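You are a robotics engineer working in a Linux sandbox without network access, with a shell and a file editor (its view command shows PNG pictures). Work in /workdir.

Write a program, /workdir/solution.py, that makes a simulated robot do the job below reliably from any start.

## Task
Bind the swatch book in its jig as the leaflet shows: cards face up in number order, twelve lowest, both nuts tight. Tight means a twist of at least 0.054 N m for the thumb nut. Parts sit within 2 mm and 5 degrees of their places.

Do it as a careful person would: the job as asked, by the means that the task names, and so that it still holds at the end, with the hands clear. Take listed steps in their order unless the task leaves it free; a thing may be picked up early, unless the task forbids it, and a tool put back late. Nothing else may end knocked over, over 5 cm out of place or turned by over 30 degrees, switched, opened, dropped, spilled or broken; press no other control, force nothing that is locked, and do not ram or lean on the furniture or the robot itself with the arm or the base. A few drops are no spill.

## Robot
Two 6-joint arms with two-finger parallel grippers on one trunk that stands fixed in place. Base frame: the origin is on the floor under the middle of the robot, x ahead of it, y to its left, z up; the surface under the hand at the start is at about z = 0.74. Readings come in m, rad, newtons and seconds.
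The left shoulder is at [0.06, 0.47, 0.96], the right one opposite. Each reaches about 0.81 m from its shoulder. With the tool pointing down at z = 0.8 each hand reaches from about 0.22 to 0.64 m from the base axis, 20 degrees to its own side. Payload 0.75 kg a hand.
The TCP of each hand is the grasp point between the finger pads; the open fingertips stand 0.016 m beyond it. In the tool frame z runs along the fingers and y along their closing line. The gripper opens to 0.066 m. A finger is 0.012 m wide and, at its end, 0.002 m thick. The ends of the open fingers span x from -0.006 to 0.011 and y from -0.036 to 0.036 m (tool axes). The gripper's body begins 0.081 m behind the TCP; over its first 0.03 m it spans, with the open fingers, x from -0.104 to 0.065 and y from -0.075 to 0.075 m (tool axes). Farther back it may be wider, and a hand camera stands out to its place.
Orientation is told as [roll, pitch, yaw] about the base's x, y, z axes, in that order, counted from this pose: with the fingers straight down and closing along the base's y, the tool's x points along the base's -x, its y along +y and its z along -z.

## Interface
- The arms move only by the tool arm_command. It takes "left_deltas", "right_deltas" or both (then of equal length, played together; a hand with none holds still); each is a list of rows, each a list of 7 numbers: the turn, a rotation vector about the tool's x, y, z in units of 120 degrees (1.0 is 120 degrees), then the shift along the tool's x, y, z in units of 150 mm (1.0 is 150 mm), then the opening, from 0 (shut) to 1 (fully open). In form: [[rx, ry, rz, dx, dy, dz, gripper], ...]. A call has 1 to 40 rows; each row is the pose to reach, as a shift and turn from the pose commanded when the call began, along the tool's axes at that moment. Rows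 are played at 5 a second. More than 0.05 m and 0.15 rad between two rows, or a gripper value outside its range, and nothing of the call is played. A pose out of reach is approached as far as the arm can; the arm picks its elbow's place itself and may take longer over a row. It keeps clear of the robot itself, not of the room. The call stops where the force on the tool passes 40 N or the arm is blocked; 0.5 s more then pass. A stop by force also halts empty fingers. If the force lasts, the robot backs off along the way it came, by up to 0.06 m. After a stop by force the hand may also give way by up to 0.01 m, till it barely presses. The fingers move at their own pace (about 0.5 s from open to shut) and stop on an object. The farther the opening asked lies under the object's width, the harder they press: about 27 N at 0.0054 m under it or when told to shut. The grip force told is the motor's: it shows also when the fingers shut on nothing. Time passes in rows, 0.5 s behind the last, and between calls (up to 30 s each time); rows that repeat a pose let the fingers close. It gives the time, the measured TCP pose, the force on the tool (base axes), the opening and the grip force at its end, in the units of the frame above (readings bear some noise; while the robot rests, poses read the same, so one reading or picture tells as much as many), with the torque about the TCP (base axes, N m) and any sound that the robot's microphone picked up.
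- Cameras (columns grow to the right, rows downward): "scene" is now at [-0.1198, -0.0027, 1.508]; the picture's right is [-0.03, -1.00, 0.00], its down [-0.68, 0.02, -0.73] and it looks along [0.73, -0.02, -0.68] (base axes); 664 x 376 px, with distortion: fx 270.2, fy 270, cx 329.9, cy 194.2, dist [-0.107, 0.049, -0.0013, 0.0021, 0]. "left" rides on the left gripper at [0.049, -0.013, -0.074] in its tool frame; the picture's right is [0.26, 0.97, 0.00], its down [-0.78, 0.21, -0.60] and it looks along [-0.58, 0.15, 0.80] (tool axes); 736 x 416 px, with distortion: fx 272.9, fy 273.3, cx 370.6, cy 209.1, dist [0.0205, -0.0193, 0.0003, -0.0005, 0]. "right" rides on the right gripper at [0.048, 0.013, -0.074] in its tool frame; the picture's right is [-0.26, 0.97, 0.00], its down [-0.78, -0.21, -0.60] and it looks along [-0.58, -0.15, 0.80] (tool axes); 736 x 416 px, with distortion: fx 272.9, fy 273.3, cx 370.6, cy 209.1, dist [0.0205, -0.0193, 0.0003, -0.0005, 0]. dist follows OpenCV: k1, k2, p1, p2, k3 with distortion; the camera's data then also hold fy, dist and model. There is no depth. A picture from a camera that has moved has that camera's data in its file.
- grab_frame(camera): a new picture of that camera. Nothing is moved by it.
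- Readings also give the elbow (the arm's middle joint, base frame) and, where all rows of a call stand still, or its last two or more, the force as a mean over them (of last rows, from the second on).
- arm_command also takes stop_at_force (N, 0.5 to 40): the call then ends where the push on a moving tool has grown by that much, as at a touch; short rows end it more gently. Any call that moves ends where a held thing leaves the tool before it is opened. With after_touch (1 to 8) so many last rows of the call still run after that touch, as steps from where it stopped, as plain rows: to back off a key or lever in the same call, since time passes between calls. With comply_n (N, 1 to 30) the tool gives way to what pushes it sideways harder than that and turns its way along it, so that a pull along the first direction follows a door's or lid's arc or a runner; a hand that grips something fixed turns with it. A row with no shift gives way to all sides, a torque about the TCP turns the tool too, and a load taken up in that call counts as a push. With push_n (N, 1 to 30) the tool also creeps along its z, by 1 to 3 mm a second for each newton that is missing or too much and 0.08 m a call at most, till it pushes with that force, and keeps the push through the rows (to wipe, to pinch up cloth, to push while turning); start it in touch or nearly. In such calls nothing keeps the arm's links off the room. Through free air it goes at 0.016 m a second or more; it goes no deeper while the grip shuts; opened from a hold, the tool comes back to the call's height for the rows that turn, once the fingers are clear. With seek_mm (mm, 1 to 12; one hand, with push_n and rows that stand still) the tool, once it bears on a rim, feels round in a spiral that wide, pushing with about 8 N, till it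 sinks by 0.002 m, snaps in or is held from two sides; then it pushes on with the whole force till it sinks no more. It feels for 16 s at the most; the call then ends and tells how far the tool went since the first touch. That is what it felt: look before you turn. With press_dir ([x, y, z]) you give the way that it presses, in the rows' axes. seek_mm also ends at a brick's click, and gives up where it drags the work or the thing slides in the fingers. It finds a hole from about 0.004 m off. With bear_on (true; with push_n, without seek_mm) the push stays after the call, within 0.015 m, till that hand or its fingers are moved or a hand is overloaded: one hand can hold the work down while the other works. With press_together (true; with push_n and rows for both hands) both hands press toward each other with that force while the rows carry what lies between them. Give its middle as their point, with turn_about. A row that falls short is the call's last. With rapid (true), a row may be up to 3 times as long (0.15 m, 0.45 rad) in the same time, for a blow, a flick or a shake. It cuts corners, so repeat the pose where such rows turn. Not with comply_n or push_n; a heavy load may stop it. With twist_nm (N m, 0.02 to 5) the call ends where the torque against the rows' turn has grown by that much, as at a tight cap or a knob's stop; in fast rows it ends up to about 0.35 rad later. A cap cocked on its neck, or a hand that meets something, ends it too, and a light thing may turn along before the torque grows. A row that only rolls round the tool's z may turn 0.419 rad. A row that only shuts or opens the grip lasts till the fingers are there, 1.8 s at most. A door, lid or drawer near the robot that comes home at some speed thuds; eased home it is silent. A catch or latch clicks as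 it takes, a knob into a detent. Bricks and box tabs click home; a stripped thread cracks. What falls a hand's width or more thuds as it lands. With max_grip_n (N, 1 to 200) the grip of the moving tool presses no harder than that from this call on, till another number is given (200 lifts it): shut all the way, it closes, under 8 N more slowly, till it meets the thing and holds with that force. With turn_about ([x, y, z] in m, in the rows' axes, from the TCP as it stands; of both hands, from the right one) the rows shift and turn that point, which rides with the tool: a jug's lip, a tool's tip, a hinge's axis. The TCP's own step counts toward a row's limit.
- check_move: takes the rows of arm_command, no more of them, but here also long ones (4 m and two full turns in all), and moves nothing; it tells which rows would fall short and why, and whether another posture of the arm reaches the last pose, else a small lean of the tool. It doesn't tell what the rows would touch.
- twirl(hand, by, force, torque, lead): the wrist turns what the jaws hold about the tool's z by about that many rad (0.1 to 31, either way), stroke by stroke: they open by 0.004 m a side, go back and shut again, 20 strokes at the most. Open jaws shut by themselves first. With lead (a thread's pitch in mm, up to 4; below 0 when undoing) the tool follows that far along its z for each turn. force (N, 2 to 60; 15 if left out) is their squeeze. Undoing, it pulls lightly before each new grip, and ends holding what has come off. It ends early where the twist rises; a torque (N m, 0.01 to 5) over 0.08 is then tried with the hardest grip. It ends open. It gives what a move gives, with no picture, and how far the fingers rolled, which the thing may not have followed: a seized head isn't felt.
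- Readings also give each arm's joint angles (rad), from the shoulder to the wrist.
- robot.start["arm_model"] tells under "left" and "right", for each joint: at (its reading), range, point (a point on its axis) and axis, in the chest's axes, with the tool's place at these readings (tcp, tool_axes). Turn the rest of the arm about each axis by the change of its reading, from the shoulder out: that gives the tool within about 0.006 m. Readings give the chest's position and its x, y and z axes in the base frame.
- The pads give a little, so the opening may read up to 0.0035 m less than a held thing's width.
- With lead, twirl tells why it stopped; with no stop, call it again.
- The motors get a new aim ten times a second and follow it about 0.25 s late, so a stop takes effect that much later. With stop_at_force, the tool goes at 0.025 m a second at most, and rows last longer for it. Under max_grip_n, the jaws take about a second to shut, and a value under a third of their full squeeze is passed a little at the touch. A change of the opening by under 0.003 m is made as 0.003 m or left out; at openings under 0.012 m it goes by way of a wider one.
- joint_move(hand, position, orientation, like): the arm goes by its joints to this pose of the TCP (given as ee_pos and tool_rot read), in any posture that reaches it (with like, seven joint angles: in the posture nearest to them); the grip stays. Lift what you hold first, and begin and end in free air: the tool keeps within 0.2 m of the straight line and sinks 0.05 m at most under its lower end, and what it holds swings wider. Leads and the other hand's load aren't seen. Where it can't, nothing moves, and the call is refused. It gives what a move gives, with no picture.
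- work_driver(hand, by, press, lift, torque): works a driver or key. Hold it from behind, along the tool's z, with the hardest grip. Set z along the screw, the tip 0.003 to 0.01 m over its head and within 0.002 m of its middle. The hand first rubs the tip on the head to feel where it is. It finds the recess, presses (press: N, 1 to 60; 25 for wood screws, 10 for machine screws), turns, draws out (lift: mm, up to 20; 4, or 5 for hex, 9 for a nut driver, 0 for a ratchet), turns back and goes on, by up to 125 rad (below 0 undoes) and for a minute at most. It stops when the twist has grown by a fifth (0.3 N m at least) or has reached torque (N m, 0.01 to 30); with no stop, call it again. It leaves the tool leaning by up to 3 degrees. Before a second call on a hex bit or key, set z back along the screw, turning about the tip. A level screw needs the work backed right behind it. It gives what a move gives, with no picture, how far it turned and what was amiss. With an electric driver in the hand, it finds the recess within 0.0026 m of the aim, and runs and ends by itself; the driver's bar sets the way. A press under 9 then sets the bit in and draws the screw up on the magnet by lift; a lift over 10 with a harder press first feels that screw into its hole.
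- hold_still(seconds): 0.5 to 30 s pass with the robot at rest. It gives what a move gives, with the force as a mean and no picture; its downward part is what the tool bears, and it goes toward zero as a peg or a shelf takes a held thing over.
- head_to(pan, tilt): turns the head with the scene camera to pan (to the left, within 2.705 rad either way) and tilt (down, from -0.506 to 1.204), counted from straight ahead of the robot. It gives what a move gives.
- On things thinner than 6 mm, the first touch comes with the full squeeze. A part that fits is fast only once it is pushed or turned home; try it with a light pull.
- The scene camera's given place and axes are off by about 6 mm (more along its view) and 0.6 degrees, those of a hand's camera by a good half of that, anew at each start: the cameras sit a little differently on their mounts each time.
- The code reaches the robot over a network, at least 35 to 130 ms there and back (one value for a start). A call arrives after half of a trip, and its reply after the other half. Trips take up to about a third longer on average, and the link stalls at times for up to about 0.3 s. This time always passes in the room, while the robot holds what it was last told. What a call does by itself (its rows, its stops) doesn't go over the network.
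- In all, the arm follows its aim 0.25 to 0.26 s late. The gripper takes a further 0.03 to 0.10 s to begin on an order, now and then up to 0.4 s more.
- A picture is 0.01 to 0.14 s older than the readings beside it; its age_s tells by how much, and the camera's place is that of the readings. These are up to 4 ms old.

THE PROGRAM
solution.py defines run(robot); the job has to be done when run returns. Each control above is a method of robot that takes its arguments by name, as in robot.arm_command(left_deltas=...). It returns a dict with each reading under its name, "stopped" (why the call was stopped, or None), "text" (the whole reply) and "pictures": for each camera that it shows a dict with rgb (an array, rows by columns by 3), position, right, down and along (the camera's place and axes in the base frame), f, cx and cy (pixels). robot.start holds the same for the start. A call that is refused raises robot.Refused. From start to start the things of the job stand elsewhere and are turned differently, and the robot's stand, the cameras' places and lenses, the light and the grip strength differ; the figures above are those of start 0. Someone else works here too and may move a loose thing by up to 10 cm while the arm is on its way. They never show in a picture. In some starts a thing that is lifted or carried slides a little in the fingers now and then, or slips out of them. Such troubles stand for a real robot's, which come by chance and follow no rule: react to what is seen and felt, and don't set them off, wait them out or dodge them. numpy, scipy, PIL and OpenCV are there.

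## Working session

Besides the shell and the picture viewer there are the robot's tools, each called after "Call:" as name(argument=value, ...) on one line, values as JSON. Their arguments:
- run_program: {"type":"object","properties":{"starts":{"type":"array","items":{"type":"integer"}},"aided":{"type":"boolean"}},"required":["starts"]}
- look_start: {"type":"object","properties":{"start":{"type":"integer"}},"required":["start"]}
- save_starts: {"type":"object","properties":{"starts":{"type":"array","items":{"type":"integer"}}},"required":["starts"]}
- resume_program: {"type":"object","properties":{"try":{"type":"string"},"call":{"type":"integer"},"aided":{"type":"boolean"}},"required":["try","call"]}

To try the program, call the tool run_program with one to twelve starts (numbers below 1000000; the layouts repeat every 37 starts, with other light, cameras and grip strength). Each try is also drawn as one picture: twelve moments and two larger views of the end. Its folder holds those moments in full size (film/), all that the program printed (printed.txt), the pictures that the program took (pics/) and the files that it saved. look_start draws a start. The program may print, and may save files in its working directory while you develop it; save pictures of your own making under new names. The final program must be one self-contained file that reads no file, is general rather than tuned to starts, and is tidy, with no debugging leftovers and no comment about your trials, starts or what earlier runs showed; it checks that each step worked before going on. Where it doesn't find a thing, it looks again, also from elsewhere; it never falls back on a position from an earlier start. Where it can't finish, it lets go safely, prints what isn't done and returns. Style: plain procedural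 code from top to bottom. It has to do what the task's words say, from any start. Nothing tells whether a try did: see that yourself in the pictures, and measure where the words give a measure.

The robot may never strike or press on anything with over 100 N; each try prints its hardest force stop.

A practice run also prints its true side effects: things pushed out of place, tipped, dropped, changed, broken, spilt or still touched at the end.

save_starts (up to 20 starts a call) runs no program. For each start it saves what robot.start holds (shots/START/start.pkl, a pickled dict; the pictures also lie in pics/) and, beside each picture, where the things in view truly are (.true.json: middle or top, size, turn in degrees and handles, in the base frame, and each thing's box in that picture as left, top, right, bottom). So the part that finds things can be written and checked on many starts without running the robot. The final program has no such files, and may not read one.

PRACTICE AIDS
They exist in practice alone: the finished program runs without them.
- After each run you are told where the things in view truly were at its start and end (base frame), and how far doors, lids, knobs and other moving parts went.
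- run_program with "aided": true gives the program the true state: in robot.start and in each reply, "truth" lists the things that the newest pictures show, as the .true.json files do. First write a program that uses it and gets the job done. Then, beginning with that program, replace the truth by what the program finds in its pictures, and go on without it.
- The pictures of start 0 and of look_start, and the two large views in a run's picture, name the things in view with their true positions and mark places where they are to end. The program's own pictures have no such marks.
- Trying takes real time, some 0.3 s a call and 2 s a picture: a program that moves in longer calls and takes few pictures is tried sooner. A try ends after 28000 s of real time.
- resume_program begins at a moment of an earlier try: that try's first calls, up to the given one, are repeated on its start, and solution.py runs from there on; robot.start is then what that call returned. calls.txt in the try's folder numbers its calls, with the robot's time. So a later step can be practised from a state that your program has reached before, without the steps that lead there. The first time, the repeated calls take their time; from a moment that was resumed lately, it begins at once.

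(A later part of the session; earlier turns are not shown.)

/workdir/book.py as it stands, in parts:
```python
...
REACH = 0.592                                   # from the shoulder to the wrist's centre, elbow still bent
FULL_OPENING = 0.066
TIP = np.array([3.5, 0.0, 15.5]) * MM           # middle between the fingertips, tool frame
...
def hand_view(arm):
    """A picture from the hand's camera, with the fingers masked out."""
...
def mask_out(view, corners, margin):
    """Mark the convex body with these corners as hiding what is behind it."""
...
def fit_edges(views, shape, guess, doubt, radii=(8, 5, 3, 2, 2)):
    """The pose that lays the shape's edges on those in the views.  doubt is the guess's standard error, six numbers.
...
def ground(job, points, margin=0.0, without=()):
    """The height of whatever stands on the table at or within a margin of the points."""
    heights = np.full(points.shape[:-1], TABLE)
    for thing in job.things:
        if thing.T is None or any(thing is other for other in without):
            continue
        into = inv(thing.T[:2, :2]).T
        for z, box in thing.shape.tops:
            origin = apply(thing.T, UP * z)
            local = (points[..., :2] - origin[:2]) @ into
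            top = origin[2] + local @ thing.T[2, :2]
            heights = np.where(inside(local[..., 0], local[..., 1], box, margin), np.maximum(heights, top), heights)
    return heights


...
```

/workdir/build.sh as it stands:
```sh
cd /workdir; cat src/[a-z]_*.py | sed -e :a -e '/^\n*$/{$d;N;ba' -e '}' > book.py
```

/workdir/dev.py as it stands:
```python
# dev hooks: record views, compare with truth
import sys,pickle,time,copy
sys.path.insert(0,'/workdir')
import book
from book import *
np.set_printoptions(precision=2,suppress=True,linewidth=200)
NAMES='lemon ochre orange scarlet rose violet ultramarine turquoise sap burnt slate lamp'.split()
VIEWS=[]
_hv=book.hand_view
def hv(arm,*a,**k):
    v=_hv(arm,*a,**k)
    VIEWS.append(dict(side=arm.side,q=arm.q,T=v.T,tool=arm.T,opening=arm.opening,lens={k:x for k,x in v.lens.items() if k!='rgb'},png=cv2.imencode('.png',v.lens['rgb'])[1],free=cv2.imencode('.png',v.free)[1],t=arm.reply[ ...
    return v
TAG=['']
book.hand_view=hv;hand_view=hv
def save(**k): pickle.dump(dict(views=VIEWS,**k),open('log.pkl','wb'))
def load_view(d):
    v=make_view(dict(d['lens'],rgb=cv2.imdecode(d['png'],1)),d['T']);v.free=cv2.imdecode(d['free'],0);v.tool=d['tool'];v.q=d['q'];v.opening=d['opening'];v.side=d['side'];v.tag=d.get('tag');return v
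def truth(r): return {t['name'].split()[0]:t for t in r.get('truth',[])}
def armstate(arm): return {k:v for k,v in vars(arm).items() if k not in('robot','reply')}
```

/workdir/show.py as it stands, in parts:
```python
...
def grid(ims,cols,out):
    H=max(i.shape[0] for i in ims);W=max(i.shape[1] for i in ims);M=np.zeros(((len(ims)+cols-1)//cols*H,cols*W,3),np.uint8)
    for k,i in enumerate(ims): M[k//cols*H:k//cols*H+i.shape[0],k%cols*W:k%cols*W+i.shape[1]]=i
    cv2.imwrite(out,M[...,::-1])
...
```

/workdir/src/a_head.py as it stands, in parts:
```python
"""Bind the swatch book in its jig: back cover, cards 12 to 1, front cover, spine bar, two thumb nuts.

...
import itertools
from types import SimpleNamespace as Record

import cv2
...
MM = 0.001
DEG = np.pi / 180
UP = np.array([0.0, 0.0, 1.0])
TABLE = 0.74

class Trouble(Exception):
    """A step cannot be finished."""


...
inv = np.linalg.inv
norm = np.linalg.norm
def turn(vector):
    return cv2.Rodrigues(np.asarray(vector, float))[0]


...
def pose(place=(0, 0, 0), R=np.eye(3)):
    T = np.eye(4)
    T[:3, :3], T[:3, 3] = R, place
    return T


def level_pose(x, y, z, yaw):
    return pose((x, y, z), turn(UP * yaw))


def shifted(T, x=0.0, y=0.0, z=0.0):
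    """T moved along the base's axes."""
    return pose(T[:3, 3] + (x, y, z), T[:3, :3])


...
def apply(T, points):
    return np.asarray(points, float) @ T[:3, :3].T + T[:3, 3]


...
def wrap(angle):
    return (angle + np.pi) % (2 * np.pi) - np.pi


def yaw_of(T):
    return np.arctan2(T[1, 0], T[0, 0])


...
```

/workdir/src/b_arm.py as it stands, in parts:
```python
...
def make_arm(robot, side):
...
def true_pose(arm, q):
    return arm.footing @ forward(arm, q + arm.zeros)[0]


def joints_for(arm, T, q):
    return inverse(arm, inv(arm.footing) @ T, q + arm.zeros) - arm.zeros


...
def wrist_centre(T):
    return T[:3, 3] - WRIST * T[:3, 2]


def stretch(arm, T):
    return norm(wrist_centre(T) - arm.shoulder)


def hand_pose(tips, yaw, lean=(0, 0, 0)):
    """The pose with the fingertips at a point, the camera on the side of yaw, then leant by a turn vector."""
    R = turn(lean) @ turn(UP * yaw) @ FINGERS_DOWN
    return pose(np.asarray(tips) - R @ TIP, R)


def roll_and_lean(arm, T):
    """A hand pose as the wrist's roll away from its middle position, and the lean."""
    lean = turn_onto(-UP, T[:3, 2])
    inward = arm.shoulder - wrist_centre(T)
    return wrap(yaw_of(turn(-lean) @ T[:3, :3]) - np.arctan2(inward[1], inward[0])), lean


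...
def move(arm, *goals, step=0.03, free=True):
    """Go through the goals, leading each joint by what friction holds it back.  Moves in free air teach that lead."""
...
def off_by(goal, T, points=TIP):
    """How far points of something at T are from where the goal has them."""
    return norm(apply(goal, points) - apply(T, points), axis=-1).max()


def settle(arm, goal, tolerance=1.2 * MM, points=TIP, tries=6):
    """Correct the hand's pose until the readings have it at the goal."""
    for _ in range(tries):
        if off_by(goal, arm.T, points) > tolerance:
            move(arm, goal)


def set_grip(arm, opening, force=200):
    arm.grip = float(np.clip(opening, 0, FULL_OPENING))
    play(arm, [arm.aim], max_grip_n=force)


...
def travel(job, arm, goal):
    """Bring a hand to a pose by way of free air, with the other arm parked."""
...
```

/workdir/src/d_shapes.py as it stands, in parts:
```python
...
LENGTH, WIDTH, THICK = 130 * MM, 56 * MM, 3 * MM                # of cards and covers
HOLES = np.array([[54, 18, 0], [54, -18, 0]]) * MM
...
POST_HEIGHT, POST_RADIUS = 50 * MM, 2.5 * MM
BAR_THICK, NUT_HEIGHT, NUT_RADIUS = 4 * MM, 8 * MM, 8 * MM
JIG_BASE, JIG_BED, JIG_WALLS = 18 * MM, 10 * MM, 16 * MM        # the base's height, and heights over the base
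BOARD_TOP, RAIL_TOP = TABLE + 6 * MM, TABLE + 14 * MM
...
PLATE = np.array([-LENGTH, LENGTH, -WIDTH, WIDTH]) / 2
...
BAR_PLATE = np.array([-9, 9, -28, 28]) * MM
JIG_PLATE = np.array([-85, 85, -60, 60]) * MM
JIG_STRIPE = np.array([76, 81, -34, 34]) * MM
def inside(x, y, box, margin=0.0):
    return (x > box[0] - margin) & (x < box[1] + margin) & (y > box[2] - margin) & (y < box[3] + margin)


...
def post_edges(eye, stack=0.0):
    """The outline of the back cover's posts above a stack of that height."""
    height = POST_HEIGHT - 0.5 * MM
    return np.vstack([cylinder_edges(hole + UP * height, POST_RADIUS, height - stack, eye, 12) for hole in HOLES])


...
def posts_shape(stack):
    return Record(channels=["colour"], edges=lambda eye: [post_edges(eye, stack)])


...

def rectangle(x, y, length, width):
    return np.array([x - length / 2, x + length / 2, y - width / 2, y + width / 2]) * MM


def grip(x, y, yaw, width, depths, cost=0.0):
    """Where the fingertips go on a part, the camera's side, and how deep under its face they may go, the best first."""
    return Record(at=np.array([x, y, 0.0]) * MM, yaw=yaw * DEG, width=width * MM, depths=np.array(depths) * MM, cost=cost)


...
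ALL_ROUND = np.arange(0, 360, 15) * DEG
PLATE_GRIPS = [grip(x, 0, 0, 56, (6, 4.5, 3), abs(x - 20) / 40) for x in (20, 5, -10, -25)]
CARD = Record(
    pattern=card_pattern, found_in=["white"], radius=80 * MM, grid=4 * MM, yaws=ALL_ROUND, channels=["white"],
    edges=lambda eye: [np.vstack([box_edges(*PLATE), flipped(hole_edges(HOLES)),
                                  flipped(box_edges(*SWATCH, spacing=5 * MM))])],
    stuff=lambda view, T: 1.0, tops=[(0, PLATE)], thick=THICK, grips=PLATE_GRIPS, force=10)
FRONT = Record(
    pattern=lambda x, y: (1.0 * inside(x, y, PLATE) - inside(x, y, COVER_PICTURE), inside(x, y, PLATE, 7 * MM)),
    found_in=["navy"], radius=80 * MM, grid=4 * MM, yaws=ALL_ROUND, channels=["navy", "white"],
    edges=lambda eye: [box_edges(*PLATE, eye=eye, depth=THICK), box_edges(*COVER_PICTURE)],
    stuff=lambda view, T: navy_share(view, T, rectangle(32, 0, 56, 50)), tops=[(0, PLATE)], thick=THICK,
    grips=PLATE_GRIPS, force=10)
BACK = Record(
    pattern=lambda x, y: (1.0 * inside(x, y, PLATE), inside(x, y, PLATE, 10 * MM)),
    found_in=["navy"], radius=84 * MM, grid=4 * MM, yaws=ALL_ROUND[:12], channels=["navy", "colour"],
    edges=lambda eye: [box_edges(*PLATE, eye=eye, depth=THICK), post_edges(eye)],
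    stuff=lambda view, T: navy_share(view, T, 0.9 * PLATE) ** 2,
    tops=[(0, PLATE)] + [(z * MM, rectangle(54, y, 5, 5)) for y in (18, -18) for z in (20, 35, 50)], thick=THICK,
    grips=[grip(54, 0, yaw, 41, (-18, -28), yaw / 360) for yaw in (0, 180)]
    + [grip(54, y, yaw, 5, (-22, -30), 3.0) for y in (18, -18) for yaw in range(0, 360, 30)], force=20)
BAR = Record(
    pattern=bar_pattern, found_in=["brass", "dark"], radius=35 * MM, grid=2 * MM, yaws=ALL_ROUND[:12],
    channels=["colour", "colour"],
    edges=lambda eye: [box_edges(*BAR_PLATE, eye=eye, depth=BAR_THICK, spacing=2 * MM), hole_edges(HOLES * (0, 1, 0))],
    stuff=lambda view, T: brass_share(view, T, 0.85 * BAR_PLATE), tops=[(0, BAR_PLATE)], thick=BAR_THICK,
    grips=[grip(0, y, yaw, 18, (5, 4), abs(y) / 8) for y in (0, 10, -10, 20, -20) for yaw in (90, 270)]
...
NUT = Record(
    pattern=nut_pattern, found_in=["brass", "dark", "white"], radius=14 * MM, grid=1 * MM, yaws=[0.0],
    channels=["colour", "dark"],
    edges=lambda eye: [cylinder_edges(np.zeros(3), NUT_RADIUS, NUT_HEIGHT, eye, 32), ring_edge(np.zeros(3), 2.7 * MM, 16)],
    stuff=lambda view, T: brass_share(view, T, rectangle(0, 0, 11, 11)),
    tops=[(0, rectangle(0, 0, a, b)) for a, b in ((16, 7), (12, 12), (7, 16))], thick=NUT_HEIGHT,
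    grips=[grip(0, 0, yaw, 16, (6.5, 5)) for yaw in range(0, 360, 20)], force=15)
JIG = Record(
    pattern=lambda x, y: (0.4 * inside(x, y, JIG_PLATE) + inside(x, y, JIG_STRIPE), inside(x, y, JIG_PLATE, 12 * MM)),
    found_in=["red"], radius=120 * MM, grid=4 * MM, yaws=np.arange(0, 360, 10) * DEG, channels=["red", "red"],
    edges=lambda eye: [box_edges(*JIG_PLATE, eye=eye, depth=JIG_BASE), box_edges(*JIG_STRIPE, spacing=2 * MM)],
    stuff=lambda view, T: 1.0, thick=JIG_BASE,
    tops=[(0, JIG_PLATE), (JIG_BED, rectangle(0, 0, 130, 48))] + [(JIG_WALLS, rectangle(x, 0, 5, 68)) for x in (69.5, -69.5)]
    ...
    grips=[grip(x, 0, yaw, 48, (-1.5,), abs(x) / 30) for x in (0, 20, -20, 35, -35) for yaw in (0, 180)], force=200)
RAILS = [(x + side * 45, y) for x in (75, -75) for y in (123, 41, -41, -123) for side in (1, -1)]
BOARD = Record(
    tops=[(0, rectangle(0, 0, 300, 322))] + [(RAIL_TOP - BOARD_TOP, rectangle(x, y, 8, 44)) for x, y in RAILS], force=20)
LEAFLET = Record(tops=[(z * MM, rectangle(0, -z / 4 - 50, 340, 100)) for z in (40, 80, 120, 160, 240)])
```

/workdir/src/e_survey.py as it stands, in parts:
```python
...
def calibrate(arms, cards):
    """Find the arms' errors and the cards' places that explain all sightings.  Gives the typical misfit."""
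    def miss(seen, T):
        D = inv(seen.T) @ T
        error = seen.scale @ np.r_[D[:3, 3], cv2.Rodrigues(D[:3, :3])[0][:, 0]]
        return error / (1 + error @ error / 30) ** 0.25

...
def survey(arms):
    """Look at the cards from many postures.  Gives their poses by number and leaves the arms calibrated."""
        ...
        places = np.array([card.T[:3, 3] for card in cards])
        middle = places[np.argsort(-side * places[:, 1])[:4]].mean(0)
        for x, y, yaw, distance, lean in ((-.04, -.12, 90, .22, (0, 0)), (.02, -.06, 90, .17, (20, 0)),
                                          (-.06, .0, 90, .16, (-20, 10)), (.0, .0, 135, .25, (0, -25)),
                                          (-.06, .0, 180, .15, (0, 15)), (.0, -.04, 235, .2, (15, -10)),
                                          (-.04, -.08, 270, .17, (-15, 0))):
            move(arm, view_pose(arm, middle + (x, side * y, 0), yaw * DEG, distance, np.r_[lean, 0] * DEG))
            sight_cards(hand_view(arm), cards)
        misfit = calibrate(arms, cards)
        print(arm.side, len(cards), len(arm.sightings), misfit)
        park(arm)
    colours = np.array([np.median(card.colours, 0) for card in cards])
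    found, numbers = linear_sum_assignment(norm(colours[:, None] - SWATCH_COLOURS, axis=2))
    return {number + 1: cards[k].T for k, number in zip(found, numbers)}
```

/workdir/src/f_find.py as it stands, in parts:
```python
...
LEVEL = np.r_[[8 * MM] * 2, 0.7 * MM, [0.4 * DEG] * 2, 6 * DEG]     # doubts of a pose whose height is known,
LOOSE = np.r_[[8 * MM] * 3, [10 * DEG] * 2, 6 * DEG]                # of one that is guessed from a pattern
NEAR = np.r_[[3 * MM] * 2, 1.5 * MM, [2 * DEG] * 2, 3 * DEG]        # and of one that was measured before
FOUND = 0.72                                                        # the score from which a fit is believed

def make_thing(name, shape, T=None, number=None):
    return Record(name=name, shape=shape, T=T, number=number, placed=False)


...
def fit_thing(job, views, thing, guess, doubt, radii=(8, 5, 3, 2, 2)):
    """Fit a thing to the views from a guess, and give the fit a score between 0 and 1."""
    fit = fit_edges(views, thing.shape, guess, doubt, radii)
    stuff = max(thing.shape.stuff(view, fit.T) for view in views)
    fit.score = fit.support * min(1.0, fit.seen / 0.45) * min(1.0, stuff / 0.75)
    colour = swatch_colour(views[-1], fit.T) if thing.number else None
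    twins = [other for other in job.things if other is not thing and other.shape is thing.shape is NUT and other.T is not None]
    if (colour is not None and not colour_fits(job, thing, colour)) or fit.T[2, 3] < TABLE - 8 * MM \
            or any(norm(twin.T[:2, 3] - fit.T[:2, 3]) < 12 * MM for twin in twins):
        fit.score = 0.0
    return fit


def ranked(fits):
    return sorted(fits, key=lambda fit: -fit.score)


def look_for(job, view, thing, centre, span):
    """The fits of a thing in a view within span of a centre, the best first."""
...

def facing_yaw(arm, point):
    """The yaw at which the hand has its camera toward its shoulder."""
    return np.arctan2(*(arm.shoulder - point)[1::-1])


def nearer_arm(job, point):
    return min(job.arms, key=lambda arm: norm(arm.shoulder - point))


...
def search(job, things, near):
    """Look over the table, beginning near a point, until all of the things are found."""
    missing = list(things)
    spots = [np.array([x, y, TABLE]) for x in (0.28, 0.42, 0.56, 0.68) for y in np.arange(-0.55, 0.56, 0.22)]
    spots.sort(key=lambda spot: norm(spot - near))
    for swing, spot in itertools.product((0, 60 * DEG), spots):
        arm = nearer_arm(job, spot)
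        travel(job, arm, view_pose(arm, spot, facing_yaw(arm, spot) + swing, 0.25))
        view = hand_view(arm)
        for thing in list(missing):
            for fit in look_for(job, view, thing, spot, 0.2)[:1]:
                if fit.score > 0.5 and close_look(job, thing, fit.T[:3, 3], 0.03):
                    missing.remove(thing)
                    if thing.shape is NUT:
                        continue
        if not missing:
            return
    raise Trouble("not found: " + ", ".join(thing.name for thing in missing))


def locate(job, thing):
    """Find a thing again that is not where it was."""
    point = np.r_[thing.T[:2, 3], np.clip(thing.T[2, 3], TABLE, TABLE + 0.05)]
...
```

```bash
cd /workdir; python - <<'E'
s=open('src/d_shapes.py').read()
s=s.replace('''def rectangle(x, y''','''def corners_of(shape):
    return np.array([(x, y, z) for x in shape.box[:2] for y in shape.box[2:] for z in (0, -shape.thick)])


def rectangle(x, y''')
s=s.replace("tops=[(0, PLATE)], thick=THICK, grips=PLATE_GRIPS, force=10)","tops=[(0, PLATE)], box=PLATE, thick=THICK, grips=PLATE_GRIPS, force=10)")
s=s.replace("tops=[(0, PLATE)], thick=THICK,\n    grips=PLATE_GRIPS","tops=[(0, PLATE)], box=PLATE,\n    thick=THICK, grips=PLATE_GRIPS")
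s=s.replace("for z in (20, 35, 50)], thick=THICK,\n    grips=[","for z in (20, 35, 50)],\n    box=PLATE, thick=THICK, grips=[")
s=s.replace("tops=[(0, BAR_PLATE)], thick=BAR_THICK,","tops=[(0, BAR_PLATE)], box=BAR_PLATE, thick=BAR_THICK,")
s=s.replace("(7, 16))], thick=NUT_HEIGHT,\n    grips=[","(7, 16))], box=rectangle(0, 0, 16, 16),\n    thick=NUT_HEIGHT, grips=[")
s=s.replace("stuff=lambda view, T: 1.0, thick=JIG_BASE,","stuff=lambda view, T: 1.0, box=JIG_PLATE, thick=JIG_BASE,")
a=s.index('RAILS = [')
s=s[:a]+'''RAILS = [(x + side * 45, y) for x in (75, -75) for y in (123, 41, -41, -123) for side in (1, -1)]
SHORT_RAILS = [(x, y) for x, y in RAILS if y < 100] + [(53, 123), (97, 123)]     # of the board with the covers
LEAFLET = Record(tops=[(z * MM, rectangle(0, -z / 4 - 50, 340, 100)) for z in (40, 80, 120, 160, 240)], radius=0.25)


def board_shape(rails):
    box = rectangle(0, 0, 300, 322)
    return Record(tops=[(0, box)] + [(RAIL_TOP - BOARD_TOP, rectangle(x, y, 8, 44)) for x, y in rails], box=box, radius=0.23,
                  grips=[grip(x, y, yaw, 8, (-2,), abs(x) / 30) for x, y in rails for yaw in (90, 270)], force=200)


'''
open('src/d_shapes.py','w').write(s)

s=open('src/e_survey.py').read()
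s=s.replace('''        misfit = calibrate(arms, cards)
        print(arm.side, len(cards), len(arm.sightings), misfit)
''','''        if calibrate(arms, cards) > 2.0:
            raise Trouble(f"the {arm.side} arm's pictures do not agree with its readings")
''')
open('src/e_survey.py','w').write(s)

s=open('src/f_find.py').read()
s=s.replace('''                    missing.remove(thing)
                    if thing.shape is NUT:
                        continue
''','''                    missing.remove(thing)
''')
s=s.replace('''def facing_yaw(''','''def sight(job, view, thing):
    """Measure a thing anew at or near the place where it is believed to be, and tell if it is there."""
    fits = [fit_thing(job, [view], thing, thing.T, LEVEL if thing is job.jig else NEAR, WIDE)]
    if fits[0].score < FOUND:
        fits = ranked(fits + look_for(job, view, thing, thing.T[:3, 3], 0.03))
    if fits[0].score > FOUND:
        thing.T = fits[0].T
    return fits[0].score > FOUND


def facing_yaw(''')
s=s.replace('''FOUND = 0.72 ''','''WIDE = (14, 9, 5, 3, 2, 2)                                          # pixels searched for the edges of a thing close by
FOUND = 0.72 ''')
open('src/f_find.py','w').write(s)
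E
cat > src/g_plan.py <<'E'
# ---------------------------------------------------------------- planning grasps

# Points on one finger (y from its inner face) and on the gripper's body, in the tool frame.
FINGER_POINTS = np.array([(x, y, z) for z, xs, out in ((15.5, (-1, 3.5, 8.3), 2.3), (10, (-3, 3.5, 9.5), 4.8),
                                                       (2, (-6, 2, 11), 8), (-8, (-9.5, 2, 13), 12), (-20, (-14, -4, 6, 16), 17),
                                                       (-35, (-19, -7, 6, 19), 24), (-50, (-24, -8, 10, 30), 30))
                          for x in xs for y in (0, out / 2, out)]) * MM
BODY_POINTS = np.array([(x, y, z) for x in (-104, -70, -35, 0, 35, 65) for y in range(-75, 76, 25) for z in (-81, -111)]
                       + [(x, y, -68) for x in (35, 50, 65) for y in (-30, 0, 30)]) * MM
HOVER = 35 * MM
LEANS = np.arange(-40, 41, 5) * DEG


def ground(job, points, margin=0.0, without=()):
    """The height of whatever stands on the table at or within a margin of the points."""
    heights, flat = np.full(points.shape[:-1], TABLE), points[..., :2].reshape(-1, 2)
    for thing in job.things:
        if thing.T is None or any(thing is other for other in without) \
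                or norm(np.clip(thing.T[:2, 3], flat.min(0), flat.max(0)) - thing.T[:2, 3]) > thing.shape.radius + margin:
            continue
        into = inv(thing.T[:2, :2]).T
        for z, box in thing.shape.tops:
            origin = apply(thing.T, UP * z)
            local = (points[..., :2] - origin[:2]) @ into
            top = origin[2] + local @ thing.T[2, :2]
            heights = np.where(inside(local[..., 0], local[..., 1], box, margin), np.maximum(heights, top), heights)
    return heights


def footprint(shape, spacing=4 * MM):
    """Points all over a part's face."""
    xs, ys = (np.linspace(*ends, int(np.ptp(ends) / spacing) + 1) for ends in shape.box.reshape(2, 2))
    return np.array([(x, y, 0.0) for x in xs for y in ys])


def finger_points(opening):
    return np.vstack([(FINGER_POINTS + (0, opening / 2, 0)) * (1, side, 1) for side in (1, -1)])


def is_clear(job, points, margin, without=()):
    return np.all(points[:, 2] > ground(job, points, margin, without) - 0.6 * MM)


def crowding(job, thing, hand, width, opening):
    """A cost that grows as the fingers come closer to other things, or None if the hand would hit one."""
    if is_clear(job, apply(hand, BODY_POINTS) - UP * 8 * MM, 12 * MM):
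        for cost, margin in ((0.0, 2.9 * MM), (1.0, 1.9 * MM), (3.0, 0.9 * MM)):
            if is_clear(job, apply(hand, finger_points(opening)), margin) \
                    and is_clear(job, apply(hand, finger_points(width)), margin, [thing]):
                return cost
    return None


def strain(arm, hand, rise):
    """A cost that grows as the arm nears its limits at a pose and up to a rise above it, or None beyond them."""
    farthest = max(stretch(arm, hand), stretch(arm, shifted(hand, z=rise)))
    if farthest > REACH or abs(roll := roll_and_lean(arm, hand)[0]) > 165 * DEG:
        return None
    away, sense = wrist_centre(hand) - arm.shoulder, np.sign(arm.axes[0, 2])
    q = joints_for(arm, hand, np.r_[sense * np.arctan2(away[1], away[0]), arm.home[1:3], 0, arm.home[4], -sense * roll])
    if off_by(hand, true_pose(arm, q)) > 0.5 * MM or abs(q[5]) > 168 * DEG or q[4] < 12 * DEG:
        return None
    return max(0.0, farthest - REACH + 0.025) / 0.012 + max(0.0, 30 * DEG - q[4]) / (10 * DEG) + (roll / np.pi) ** 2


def grasps(thing, arms, leans):
    """All ways to take a thing that the arms are long enough for, the best first."""
    options = []
    for hold, lean in itertools.product(thing.shape.grips, leans):
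        across = turn(UP * hold.yaw)[:, 1]
        for rank, depth in enumerate(hold.depths):
            hand = hand_pose(hold.at + UP * (4.7 * MM * abs(np.sin(lean)) - depth), hold.yaw, across * lean)
            if thing.shape is NUT and lean == 0:
                hand[:2, 3] = 0
            options += [Record(arm=arm, hand=hand, width=hold.width, depth=depth,
                               cost=hold.cost + 0.7 * rank + (lean / (22 * DEG)) ** 2)
                        for arm in arms if stretch(arm, thing.T @ hand) < REACH]
    return sorted(options, key=lambda option: option.cost)


def plan_grasp(job, thing, goals, leans=LEANS, landing=False):
    """The best grasp of a thing, in its own frame, with which the hand also gets to one of the goals; or None.

    With landing, the fingers also need room at the goal.
    """
    best = None
    for option in grasps(thing, job.arms, leans):
        if best and option.cost >= best.cost:
            break
        arm, hand = option.arm, thing.T @ option.hand
        opening = min(option.width + 10 * MM + 8 * MM * (option.width < 10 * MM), FULL_OPENING)
        ends = [(strain(arm, goal @ option.hand, 0.06), k) for k, goal in enumerate(goals)]
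        ends = [(cost, k) for cost, k in ends if cost is not None and (
            not landing or crowding(job, thing, goals[k] @ option.hand, option.width, opening) == 0)]
        start = strain(arm, hand, HOVER) if ends else None
        if start is None:
            continue
        for extra, gap in ((0.0, opening), (0.8, opening - 4 * MM)):
            crowd = crowding(job, thing, hand, option.width, gap)
            cost = np.inf if crowd is None else option.cost + start + min(ends)[0] + crowd + extra
            if cost < (best.cost if best else np.inf):
                best = Record(**{**vars(option), "cost": cost}, opening=gap, goal=min(ends)[1])
    return best


def free_spots(job, thing, yaw):
    """Poses at which a part would lie flat and free on the boards, on the cards or on the book's front cover."""
    shape, spots = thing.shape, []
    cards = [other for other in job.things if other.shape in (CARD, FRONT) and not other.placed and other is not thing]
    hosts = job.boards + [job.front] * job.front.placed
    centres = np.vstack([apply(host.T, footprint(Record(box=host.shape.box - np.sign(host.shape.box) * 15 * MM), 14 * MM))
                         for host in hosts])
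    face = footprint(shape, 5 * MM if shape.box is PLATE else 3 * MM)
    points = centres[:, None] + apply(level_pose(0, 0, 0, yaw), face)
    levels = ground(job, points, 7 * MM, [thing]).max(1)
    borne = ground(job, points, -1.5 * MM, [thing]) > levels[:, None] - 1 * MM
    on_cards = ground(job, points, 12 * MM, [thing]).max(1) > ground(job, points, 12 * MM, [thing] + cards).max(1)
    spread = 0.4 * shape.box[1::2] + (8 * MM * (shape is BACK), 0)
    quarters = [np.all(face[:, :2] * signs > spread, axis=1) for signs in itertools.product((1, -1), repeat=2)]
    for centre, level, touching, covering in zip(centres, levels, borne, on_cards):
        if level > TABLE + 3 * MM and all(touching[quarter].any() for quarter in quarters) and (shape is BACK or not covering):
            spots.append((0.2 * covering - 0.1 * touching.mean(), level_pose(*centre[:2], level + shape.thick, yaw)))
    return spots


E
cat > src/h_hand.py <<'E'
# ---------------------------------------------------------------- handling

def fit_in_hand(job, arm):
    """Measure how the hand holds its thing.  Gives the view, with the thing masked out."""
    view, thing = hand_view(arm), arm.held
    fits = [fit_thing(job, [view], thing, arm.T @ arm.in_hand, NEAR, WIDE)]
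    if fits[0].score < 0.85:
        swings = [pose(TIP, turn((0, angle, 0))) @ pose(-TIP) for angle in np.array([-24, -12, 0, 12, 24]) * DEG]
        fits = ranked(fits + [fit_thing(job, [view], thing, arm.T @ swing @ arm.in_hand, LOOSE, WIDE) for swing in swings])
    if fits[0].score < FOUND:
        raise Trouble(f"the hand does not show the {thing.name} as it should")
    arm.in_hand = inv(arm.T) @ fits[0].T
    mask_out(view, apply(fits[0].T, corners_of(thing.shape)), 3)
    return view


def way_out(job, thing):
    """The shortest slide that brings a thing out from under others."""
    face = apply(thing.T, footprint(thing.shape))
    above = [other for other in job.things if other.shape in (CARD, FRONT) and other is not thing and other.T is not None]
    below = [other for other in job.things if not any(other is card for card in above)]
    for length, angle in itertools.product(np.arange(0, 60, 5) * MM, ALL_ROUND):
        slide = length * np.array([np.cos(angle), np.sin(angle), 0])
        if np.all(ground(job, face + slide, 1 * MM + 2 * MM * (length > 0), below) < face[:, 2] + 3 * MM):
            return slide
    return np.zeros(3)


def take_hold(job, thing, grasp):
    """Close the fingers on a thing."""
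    arm, planned = grasp.arm, thing.T
    arm.grip = grasp.opening
    travel(job, arm, shifted(planned @ grasp.hand, z=HOVER))
    if thing not in job.boards:
        if not sight(job, hand_view(arm), thing):
            raise Trouble(f"the {thing.name} is not where it was")
        if off_by(planned @ grasp.hand, thing.T @ grasp.hand, finger_points(grasp.opening)[:9]) > 6 * MM:
            raise Moved(f"the {thing.name} lies a little differently")
    hand = thing.T @ grasp.hand
    over = shifted(hand, z=max(grasp.depth, 6 * MM) + 4 * MM)
    move(arm, shifted(hand, z=HOVER - 5 * MM), over, step=0.01)
    settle(arm, over, 1.2 * MM)
    move(arm, hand, step=4 * MM, free=False)
    if arm.T[2, 3] - hand[2, 3] > 0.8 * MM:
        move(arm, shifted(hand, z=-0.5 * MM), free=False)
    set_grip(arm, 0, thing.shape.force)
    if not -4.5 * MM < arm.opening - grasp.width < 2.5 * MM:
        raise Trouble(f"the fingers have missed the {thing.name}")


def pick(job, thing, grasp):
    arm = grasp.arm
    take_hold(job, thing, grasp)
    slide = way_out(job, thing)
    arm.held, arm.in_hand, arm.grasp = thing, inv(grasp.hand), grasp
    arm.in_hand[[0, 2], 3] = (inv(arm.T) @ thing.T)[[0, 2], 3]
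    thing.T, hand = None, arm.T
    if slide.any():
        move(arm, shifted(hand, z=1.5 * MM), shifted(hand, *slide[:2], 1.5 * MM), step=4 * MM, free=False)
    move(arm, shifted(hand, *slide[:2], 15 * MM), step=5 * MM, free=False)


def let_go(arm, rise=HOVER):
    """Open the fingers and draw them straight up."""
    if arm.held:
        arm.held.T, arm.held = arm.T @ arm.in_hand, None
    set_grip(arm, max(arm.grip, arm.opening + 10 * MM))
    move(arm, shifted(arm.T, z=rise), step=0.01, free=False)


def set_down(job, arm, spot):
    thing = arm.held
    travel(job, arm, shifted(spot @ inv(arm.in_hand), z=HOVER))
    fit_in_hand(job, arm)
    hand = spot @ inv(arm.in_hand)
    move(arm, shifted(hand, z=8 * MM), step=0.01)
    settle(arm, shifted(hand, z=8 * MM), 1.5 * MM)
    move(arm, hand, step=3 * MM, free=False)
    let_go(arm)
    if not sight(job, hand_view(arm), thing):
        raise Trouble(f"the {thing.name} does not lie where it was put")


# ---------------------------------------------------------------- building the book

def stack_height(job):
    return sum(thing.shape.thick for thing in job.things if thing.placed and thing.shape in (CARD, FRONT, BAR))


def seats(job, part):
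    """The poses in which a part has its place in the book; for a nut, on the tip of a free post."""
    if part is job.back:
        return [job.jig.T @ pose(UP * (JIG_BED + THICK))]
    level = UP * (stack_height(job) + part.shape.thick)
    if part.shape is NUT:
        top = HOLES[sum(nut.placed for nut in job.nuts)] + UP * (POST_HEIGHT + NUT_HEIGHT)
        return [job.back.T @ level_pose(*top, yaw) for yaw in ALL_ROUND[::2]]
    if part.shape is BAR:
        return [job.back.T @ level_pose(*HOLES.mean(0) + level, yaw) for yaw in (0, np.pi)]
    return [job.back.T @ pose(level)]


def sight_posts(job, view):
    """Measure where the posts stand."""
    fit = fit_edges([view], posts_shape(stack_height(job)), job.back.T, np.r_[[4 * MM] * 2, 1 * MM, [0.2 * DEG] * 2, 1.5 * DEG], WIDE)
    if fit.support < 0.6 or fit.seen < 0.4:
        raise Trouble("the posts are not where they were")
    job.back.T = level_pose(*fit.T[:3, 3], yaw_of(fit.T))


def take_aim(job, arm, seat, entry):
    """Look at the held part and at what it goes into, from beside and above its seat."""
    part = arm.held
    hand = shifted(seat @ inv(arm.in_hand), z=entry + 22 * MM)
    target = apply(job.jig.T, (JIG_STRIPE[0], 0, 0)) if part is job.back else apply(job.back.T, HOLES.mean(0) + UP * POST_HEIGHT)
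    local = apply(inv(hand), target)
    aside = np.sign((arm.shoulder - target) @ hand[:3, 1]) * (np.abs(apply(arm.in_hand, corners_of(part.shape))[:, 1]).max() + 30 * MM)
    step = hand[:3, :2] @ (local[0] - 30 * MM, local[1] + aside)
    travel(job, arm, shifted(hand, *step - hand[:3, 2] * step[2] / hand[2, 2]))
    view = fit_in_hand(job, arm)
    if part is not job.back:
        sight_posts(job, view)
    elif not sight(job, view, job.jig):
        raise Trouble("the jig is not where it was")


def insert(job, arm, which):
    """Lower the held part into the jig's pocket or onto the posts."""
    part = arm.held
    entry = JIG_WALLS - JIG_BED if part is job.back else POST_HEIGHT - stack_height(job)
    marks = {id(BACK): corners_of(BACK), id(BAR): HOLES * (0, 1, 0)}.get(id(part.shape), HOLES)
    for _ in range(4):
        take_aim(job, arm, seats(job, part)[which], entry)
        hand, points = seats(job, part)[which] @ inv(arm.in_hand), apply(arm.in_hand, marks)
        move(arm, shifted(hand, z=entry + 15 * MM), shifted(hand, z=entry + 3 * MM), step=0.01)
        settle(arm, shifted(hand, z=entry + 3 * MM), 0.6 * MM, points, 10)
        move(arm, shifted(hand, z=entry - 5.5 * MM), step=2 * MM, free=False)
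        fit_in_hand(job, arm)
        if apply(arm.T @ arm.in_hand, marks)[:, 2].max() < seats(job, part)[which][2, 3] + entry - 2.5 * MM:
            break
        move(arm, shifted(hand, z=entry + 15 * MM), step=5 * MM, free=False)
    else:
        raise Trouble(f"the {part.name} does not go into its place")
    drop = max(0.0, arm.grasp.depth - part.shape.thick + 1 * MM) * (part is not job.back)
    move(arm, shifted(hand, z=drop), step=5 * MM, free=False)
    let_go(arm, max(HOVER, 10 * MM - arm.grasp.depth))
    part.T = seats(job, part)[which]
    if not sight(job, hand_view(arm), part) or not is_seated(job, part):
        raise Trouble(f"the {part.name} does not lie flat in its place")
    part.placed = True


def is_seated(job, part):
    corners = corners_of(part.shape)
    misses = [apply(part.T, corners) - apply(seat, corners) for seat in seats(job, part)]
    return any(np.abs(miss[:, 2]).max() < 2.5 * MM and np.abs(miss).max() < 9 * MM for miss in misses)


def screw_on(job, arm, which):
    nut = arm.held
    take_aim(job, arm, seats(job, nut)[which], 0.0)
    hand, points = seats(job, nut)[which] @ inv(arm.in_hand), apply(arm.in_hand, -UP * NUT_HEIGHT)
    move(arm, shifted(hand, z=15 * MM), shifted(hand, z=3 * MM), step=0.01)
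    settle(arm, shifted(hand, z=3 * MM), 0.5 * MM, points, 10)
    move(arm, shifted(hand, z=-3 * MM), step=1.5 * MM, free=False)


E
cat > src/i_job.py <<'E'
# ---------------------------------------------------------------- the job

def board_pose(cards):
    """The pose of a board, from those of its cards that lie on one grid."""
    def on_grid(anchor):
        places = [inv(anchor) @ T for T in cards]
        return np.array([T[:2, 3] for T in places if abs(yaw_of(T)) < 3 * DEG
                         and np.abs(wrap(T[:2, 3] / SLOTS * 2 * np.pi) * SLOTS / (2 * np.pi)).max() < 7 * MM])

    anchor = max(cards, key=lambda T: len(on_grid(T)))
    middle = (on_grid(anchor).min(0) + on_grid(anchor).max(0)) / 2
    return level_pose(*apply(anchor, (*middle, 0))[:2], BOARD_TOP, np.median([yaw_of(T) for T in cards]))


def find_things(job):
    """Calibrate the arms on the cards and find all the other things."""
    places = survey(job.arms)
    for card in job.cards:
        card.T = places.get(card.number)
    ys = np.sort([T[1, 3] for T in places.values()])
    gap = np.diff(ys).argmax()
    for board, side in zip(job.boards, (1, -1)):
        board.T = board_pose([T for T in places.values() if side * (T[1, 3] - ys[gap:gap + 2].mean()) > 0])
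    search(job, [job.jig], (job.boards[0].T[:3, 3] + job.boards[1].T[:3, 3]) / 2)
    job.leaflet.T = level_pose(job.jig.T[0, 3] + 0.19, job.jig.T[1, 3], TABLE, np.pi / 2)
    search(job, [thing for thing in job.things if thing.T is None], job.boards[1].T[:3, 3])


def put_aside(job, thing, goals=None, leans=LEANS):
    """Move a part to a free spot; with goals, to one from which a new grasp takes it there."""
    yaws = [yaw_of(job.jig.T)] + [yaw_of(thing.T)] * (thing.shape is not NUT)
    handy = job.jig.T[:3, 3] if job.front.placed else nearer_arm(job, thing.T[:3, 3]).shoulder * (1, 0.6, 1) + (0.28, 0, 0)
    spots = [(cost + norm(spot[:2, 3] - handy[:2]) + 0.2 * k, spot) for k, yaw in enumerate(yaws)
             for cost, spot in free_spots(job, thing, yaw)]
    tried, choice, here = [], None, thing.T
    for _, spot in sorted(spots, key=lambda spot: spot[0]):
        if any(off_by(spot, other, HOLES) < 0.035 for other in tried + [here]) or len(tried) > 15:
            continue
        tried.append(spot)
        ends = [spot @ level_pose(0, 0, 0, yaw) for yaw in {id(NUT): ALL_ROUND[::3], id(BAR): (0, np.pi)}.get(id(thing.shape), [0])]
        grasp = plan_grasp(job, thing, ends, landing=True)
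        if grasp:
            thing.T = spot
            onward = goals is None or plan_grasp(job, thing, goals, leans)
            thing.T = here
            if onward or not choice:
                choice = grasp, ends[grasp.goal]
            if onward:
                break
    if not choice:
        raise Trouble(f"there is no way to take the {thing.name}")
    pick(job, thing, choice[0])
    set_down(job, choice[0].arm, choice[1])


def riders(job, host):
    """The loose things that lie on another."""
    return [thing for thing in job.parts if thing is not host and not thing.placed and thing.T[2, 3] > host.T[2, 3] + 2 * MM
            and inside(*apply(inv(host.T), thing.T[:3, 3])[:2], host.shape.box, 0.0 if host in job.boards else 8 * MM)]


def drag(job, thing, way):
    """Slide the jig or a board over the table.  Gives the arm and its poses before and after."""
    grasp = plan_grasp(job, thing, [shifted(thing.T, *way)])
    if not grasp:
        raise Trouble(f"there is no way to take the {thing.name}")
    arm = grasp.arm
    take_hold(job, thing, grasp)
    start = arm.T
    shove(arm, shifted(start, *way))
    end = arm.T
    for other in riders(job, thing) + [thing]:
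        other.T = shifted(other.T, *(end - start)[:2, 3])
    let_go(arm)
    return arm, start, end


def shove(arm, goal):
    """Move against a load, and lead the hand on by what that holds it back."""
    move(arm, goal, step=6 * MM, free=False)
    lag = np.clip((goal - arm.T)[:2, 3], -0.02, 0.02)
    move(arm, shifted(goal, *lag), step=4 * MM, free=False)
    move(arm, arm.T, free=False)


def jig_draw(job):
    """How far the jig must come toward the robot for both hands to lay cards and for one to stand over the posts."""
    for draw in np.arange(0, 0.16, 0.005):
        back = shifted(job.jig.T, x=-draw) @ pose(UP * (JIG_BED + THICK))
        laying = [back @ hand_pose((20 * MM, 0, 0.06), 0, (0, np.sign(arm.shoulder[1]) * 25 * DEG, 0)) for arm in job.arms]
        turning = [back @ hand_pose(hole + UP * 0.07, 0) for hole in HOLES]
        if all(stretch(arm, hand) < REACH - 0.015 for arm, hand in zip(job.arms, laying)) \
                and all(min(stretch(arm, hand) for arm in job.arms) < REACH - 0.012 for hand in turning):
            break
    return draw


def draw_jig(job):
    draw = jig_draw(job)
    if draw > 8 * MM:
        lane = JIG_PLATE + np.array([-1, 1, -1, 1]) * 15 * MM + (0, 0, 0, draw)
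        for thing in [job.bar, job.back] + job.nuts:
            if inside(*apply(inv(job.jig.T) @ thing.T, footprint(thing.shape)).T[:2], lane).any() and not riders_board(job, thing):
                persist(job, thing, put_aside, thing)
        drag(job, job.jig, (-draw, 0))
        locate(job, job.jig)


def riders_board(job, thing):
    return next((board for board in job.boards if any(thing is other for other in riders(job, board))), None)


def draw_board(job, board, part, goals):
    """Draw a board toward the robot until a part on it is in easy reach."""
    here = part.T
    for draw in np.arange(0.02, 0.081, 0.01):
        part.T = shifted(here, x=-draw)
        easy = any(option.cost < 2.5 and stretch(option.arm, part.T @ option.hand) < REACH - 0.012
                   for option in grasps(part, job.arms, LEANS))
        part.T = here
        if easy:
            break
    job.drags.append((board, *drag(job, board, (-draw, 0))))
    expected = part.T
    locate(job, part)
    slip = part.T @ inv(expected)
    for other in riders(job, board) + [board]:
        if other is not part:
            other.T = level_pose(*slip[:2, 3], 0, yaw_of(slip)) @ other.T


def fit_part(job, part):
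    """Take one step toward getting a part into the book."""
    for rider in riders(job, part):
        persist(job, rider, put_aside, rider)
    goals, leans = seats(job, part), [0.0] if part.shape is NUT else LEANS
    grasp, board = plan_grasp(job, part, goals, leans), riders_board(job, part)
    if part.shape in (CARD, FRONT) and board and (not grasp or grasp.cost > 5) and not any(board is d[0] for d in job.drags):
        draw_board(job, board, part, goals)
    elif not grasp:
        put_aside(job, part, goals, leans)
    else:
        pick(job, part, grasp)
        (screw_on if part.shape is NUT else insert)(job, grasp.arm, grasp.goal)


def persist(job, thing, step, *arguments):
    """Try a step with a thing until it works."""
    for attempts_left in range(4, -1, -1):
        try:
            return step(job, *arguments)
        except Moved:
            continue
        except Trouble as trouble:
            print(f"{trouble}; trying again" if attempts_left else trouble)
            raise


def make_job(robot):
    job = Record(arms=[make_arm(robot, side) for side in ("left", "right")], drags=[],
                 cards=[make_thing(f"card {number}", CARD, number=number) for number in range(12, 0, -1)],
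                 back=make_thing("back cover", BACK), front=make_thing("front cover", FRONT), bar=make_thing("spine bar", BAR),
                 nuts=[make_thing(f"{which} nut", NUT) for which in ("first", "second")],
                 jig=make_thing("jig", JIG), leaflet=make_thing("leaflet", LEAFLET),
                 boards=[make_thing("left board", board_shape(RAILS)), make_thing("right board", board_shape(SHORT_RAILS))])
    job.parts = [job.back] + job.cards + [job.front, job.bar] + job.nuts
    job.things = job.parts + job.boards + [job.jig, job.leaflet]
    return job
E
python - <<'E'
s=open('/workdir/src/a_head.py').read()
s=s.replace('''from types import SimpleNamespace as Record
''','''from types import SimpleNamespace
''').replace('''class Trouble(Exception):
    """A step cannot be finished."""
''','''class Record(SimpleNamespace):
    """Named values; two records are equal only if they are the same."""
    __eq__, __ne__, __hash__ = object.__eq__, object.__ne__, object.__hash__


class Trouble(Exception):
    """A step cannot be finished."""


class Moved(Trouble):
    """A thing was found, but not quite where the plan has it."""
''')
open('/workdir/src/a_head.py','w').write(s)
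s=open('/workdir/src/d_shapes.py').read()
s=s.replace("RAILS = [(x + side","SLOTS = np.array([150, 82]) * MM                # from card to card on a board\nRAILS = [(x + side")
open('/workdir/src/d_shapes.py','w').write(s)
import re
for f in('h_hand','i_job','g_plan'):
    s=open(f'/workdir/src/{f}.py').read()
    s=re.sub(r'id\((BACK|BAR|NUT)\)',r'\1',s).replace('id(part.shape)','part.shape').replace('id(thing.shape)','thing.shape')
    s=s.replace("any(thing is other for other in without)","thing in without").replace("not any(other is card for card in above)","other not in above").replace("any(thing is other for other in riders(job, board))","thing in riders(job, board)")
    open(f'/workdir/src/{f}.py','w').write(s)
E
sh build.sh; python -c "import book"
```

```text
(no output)
```

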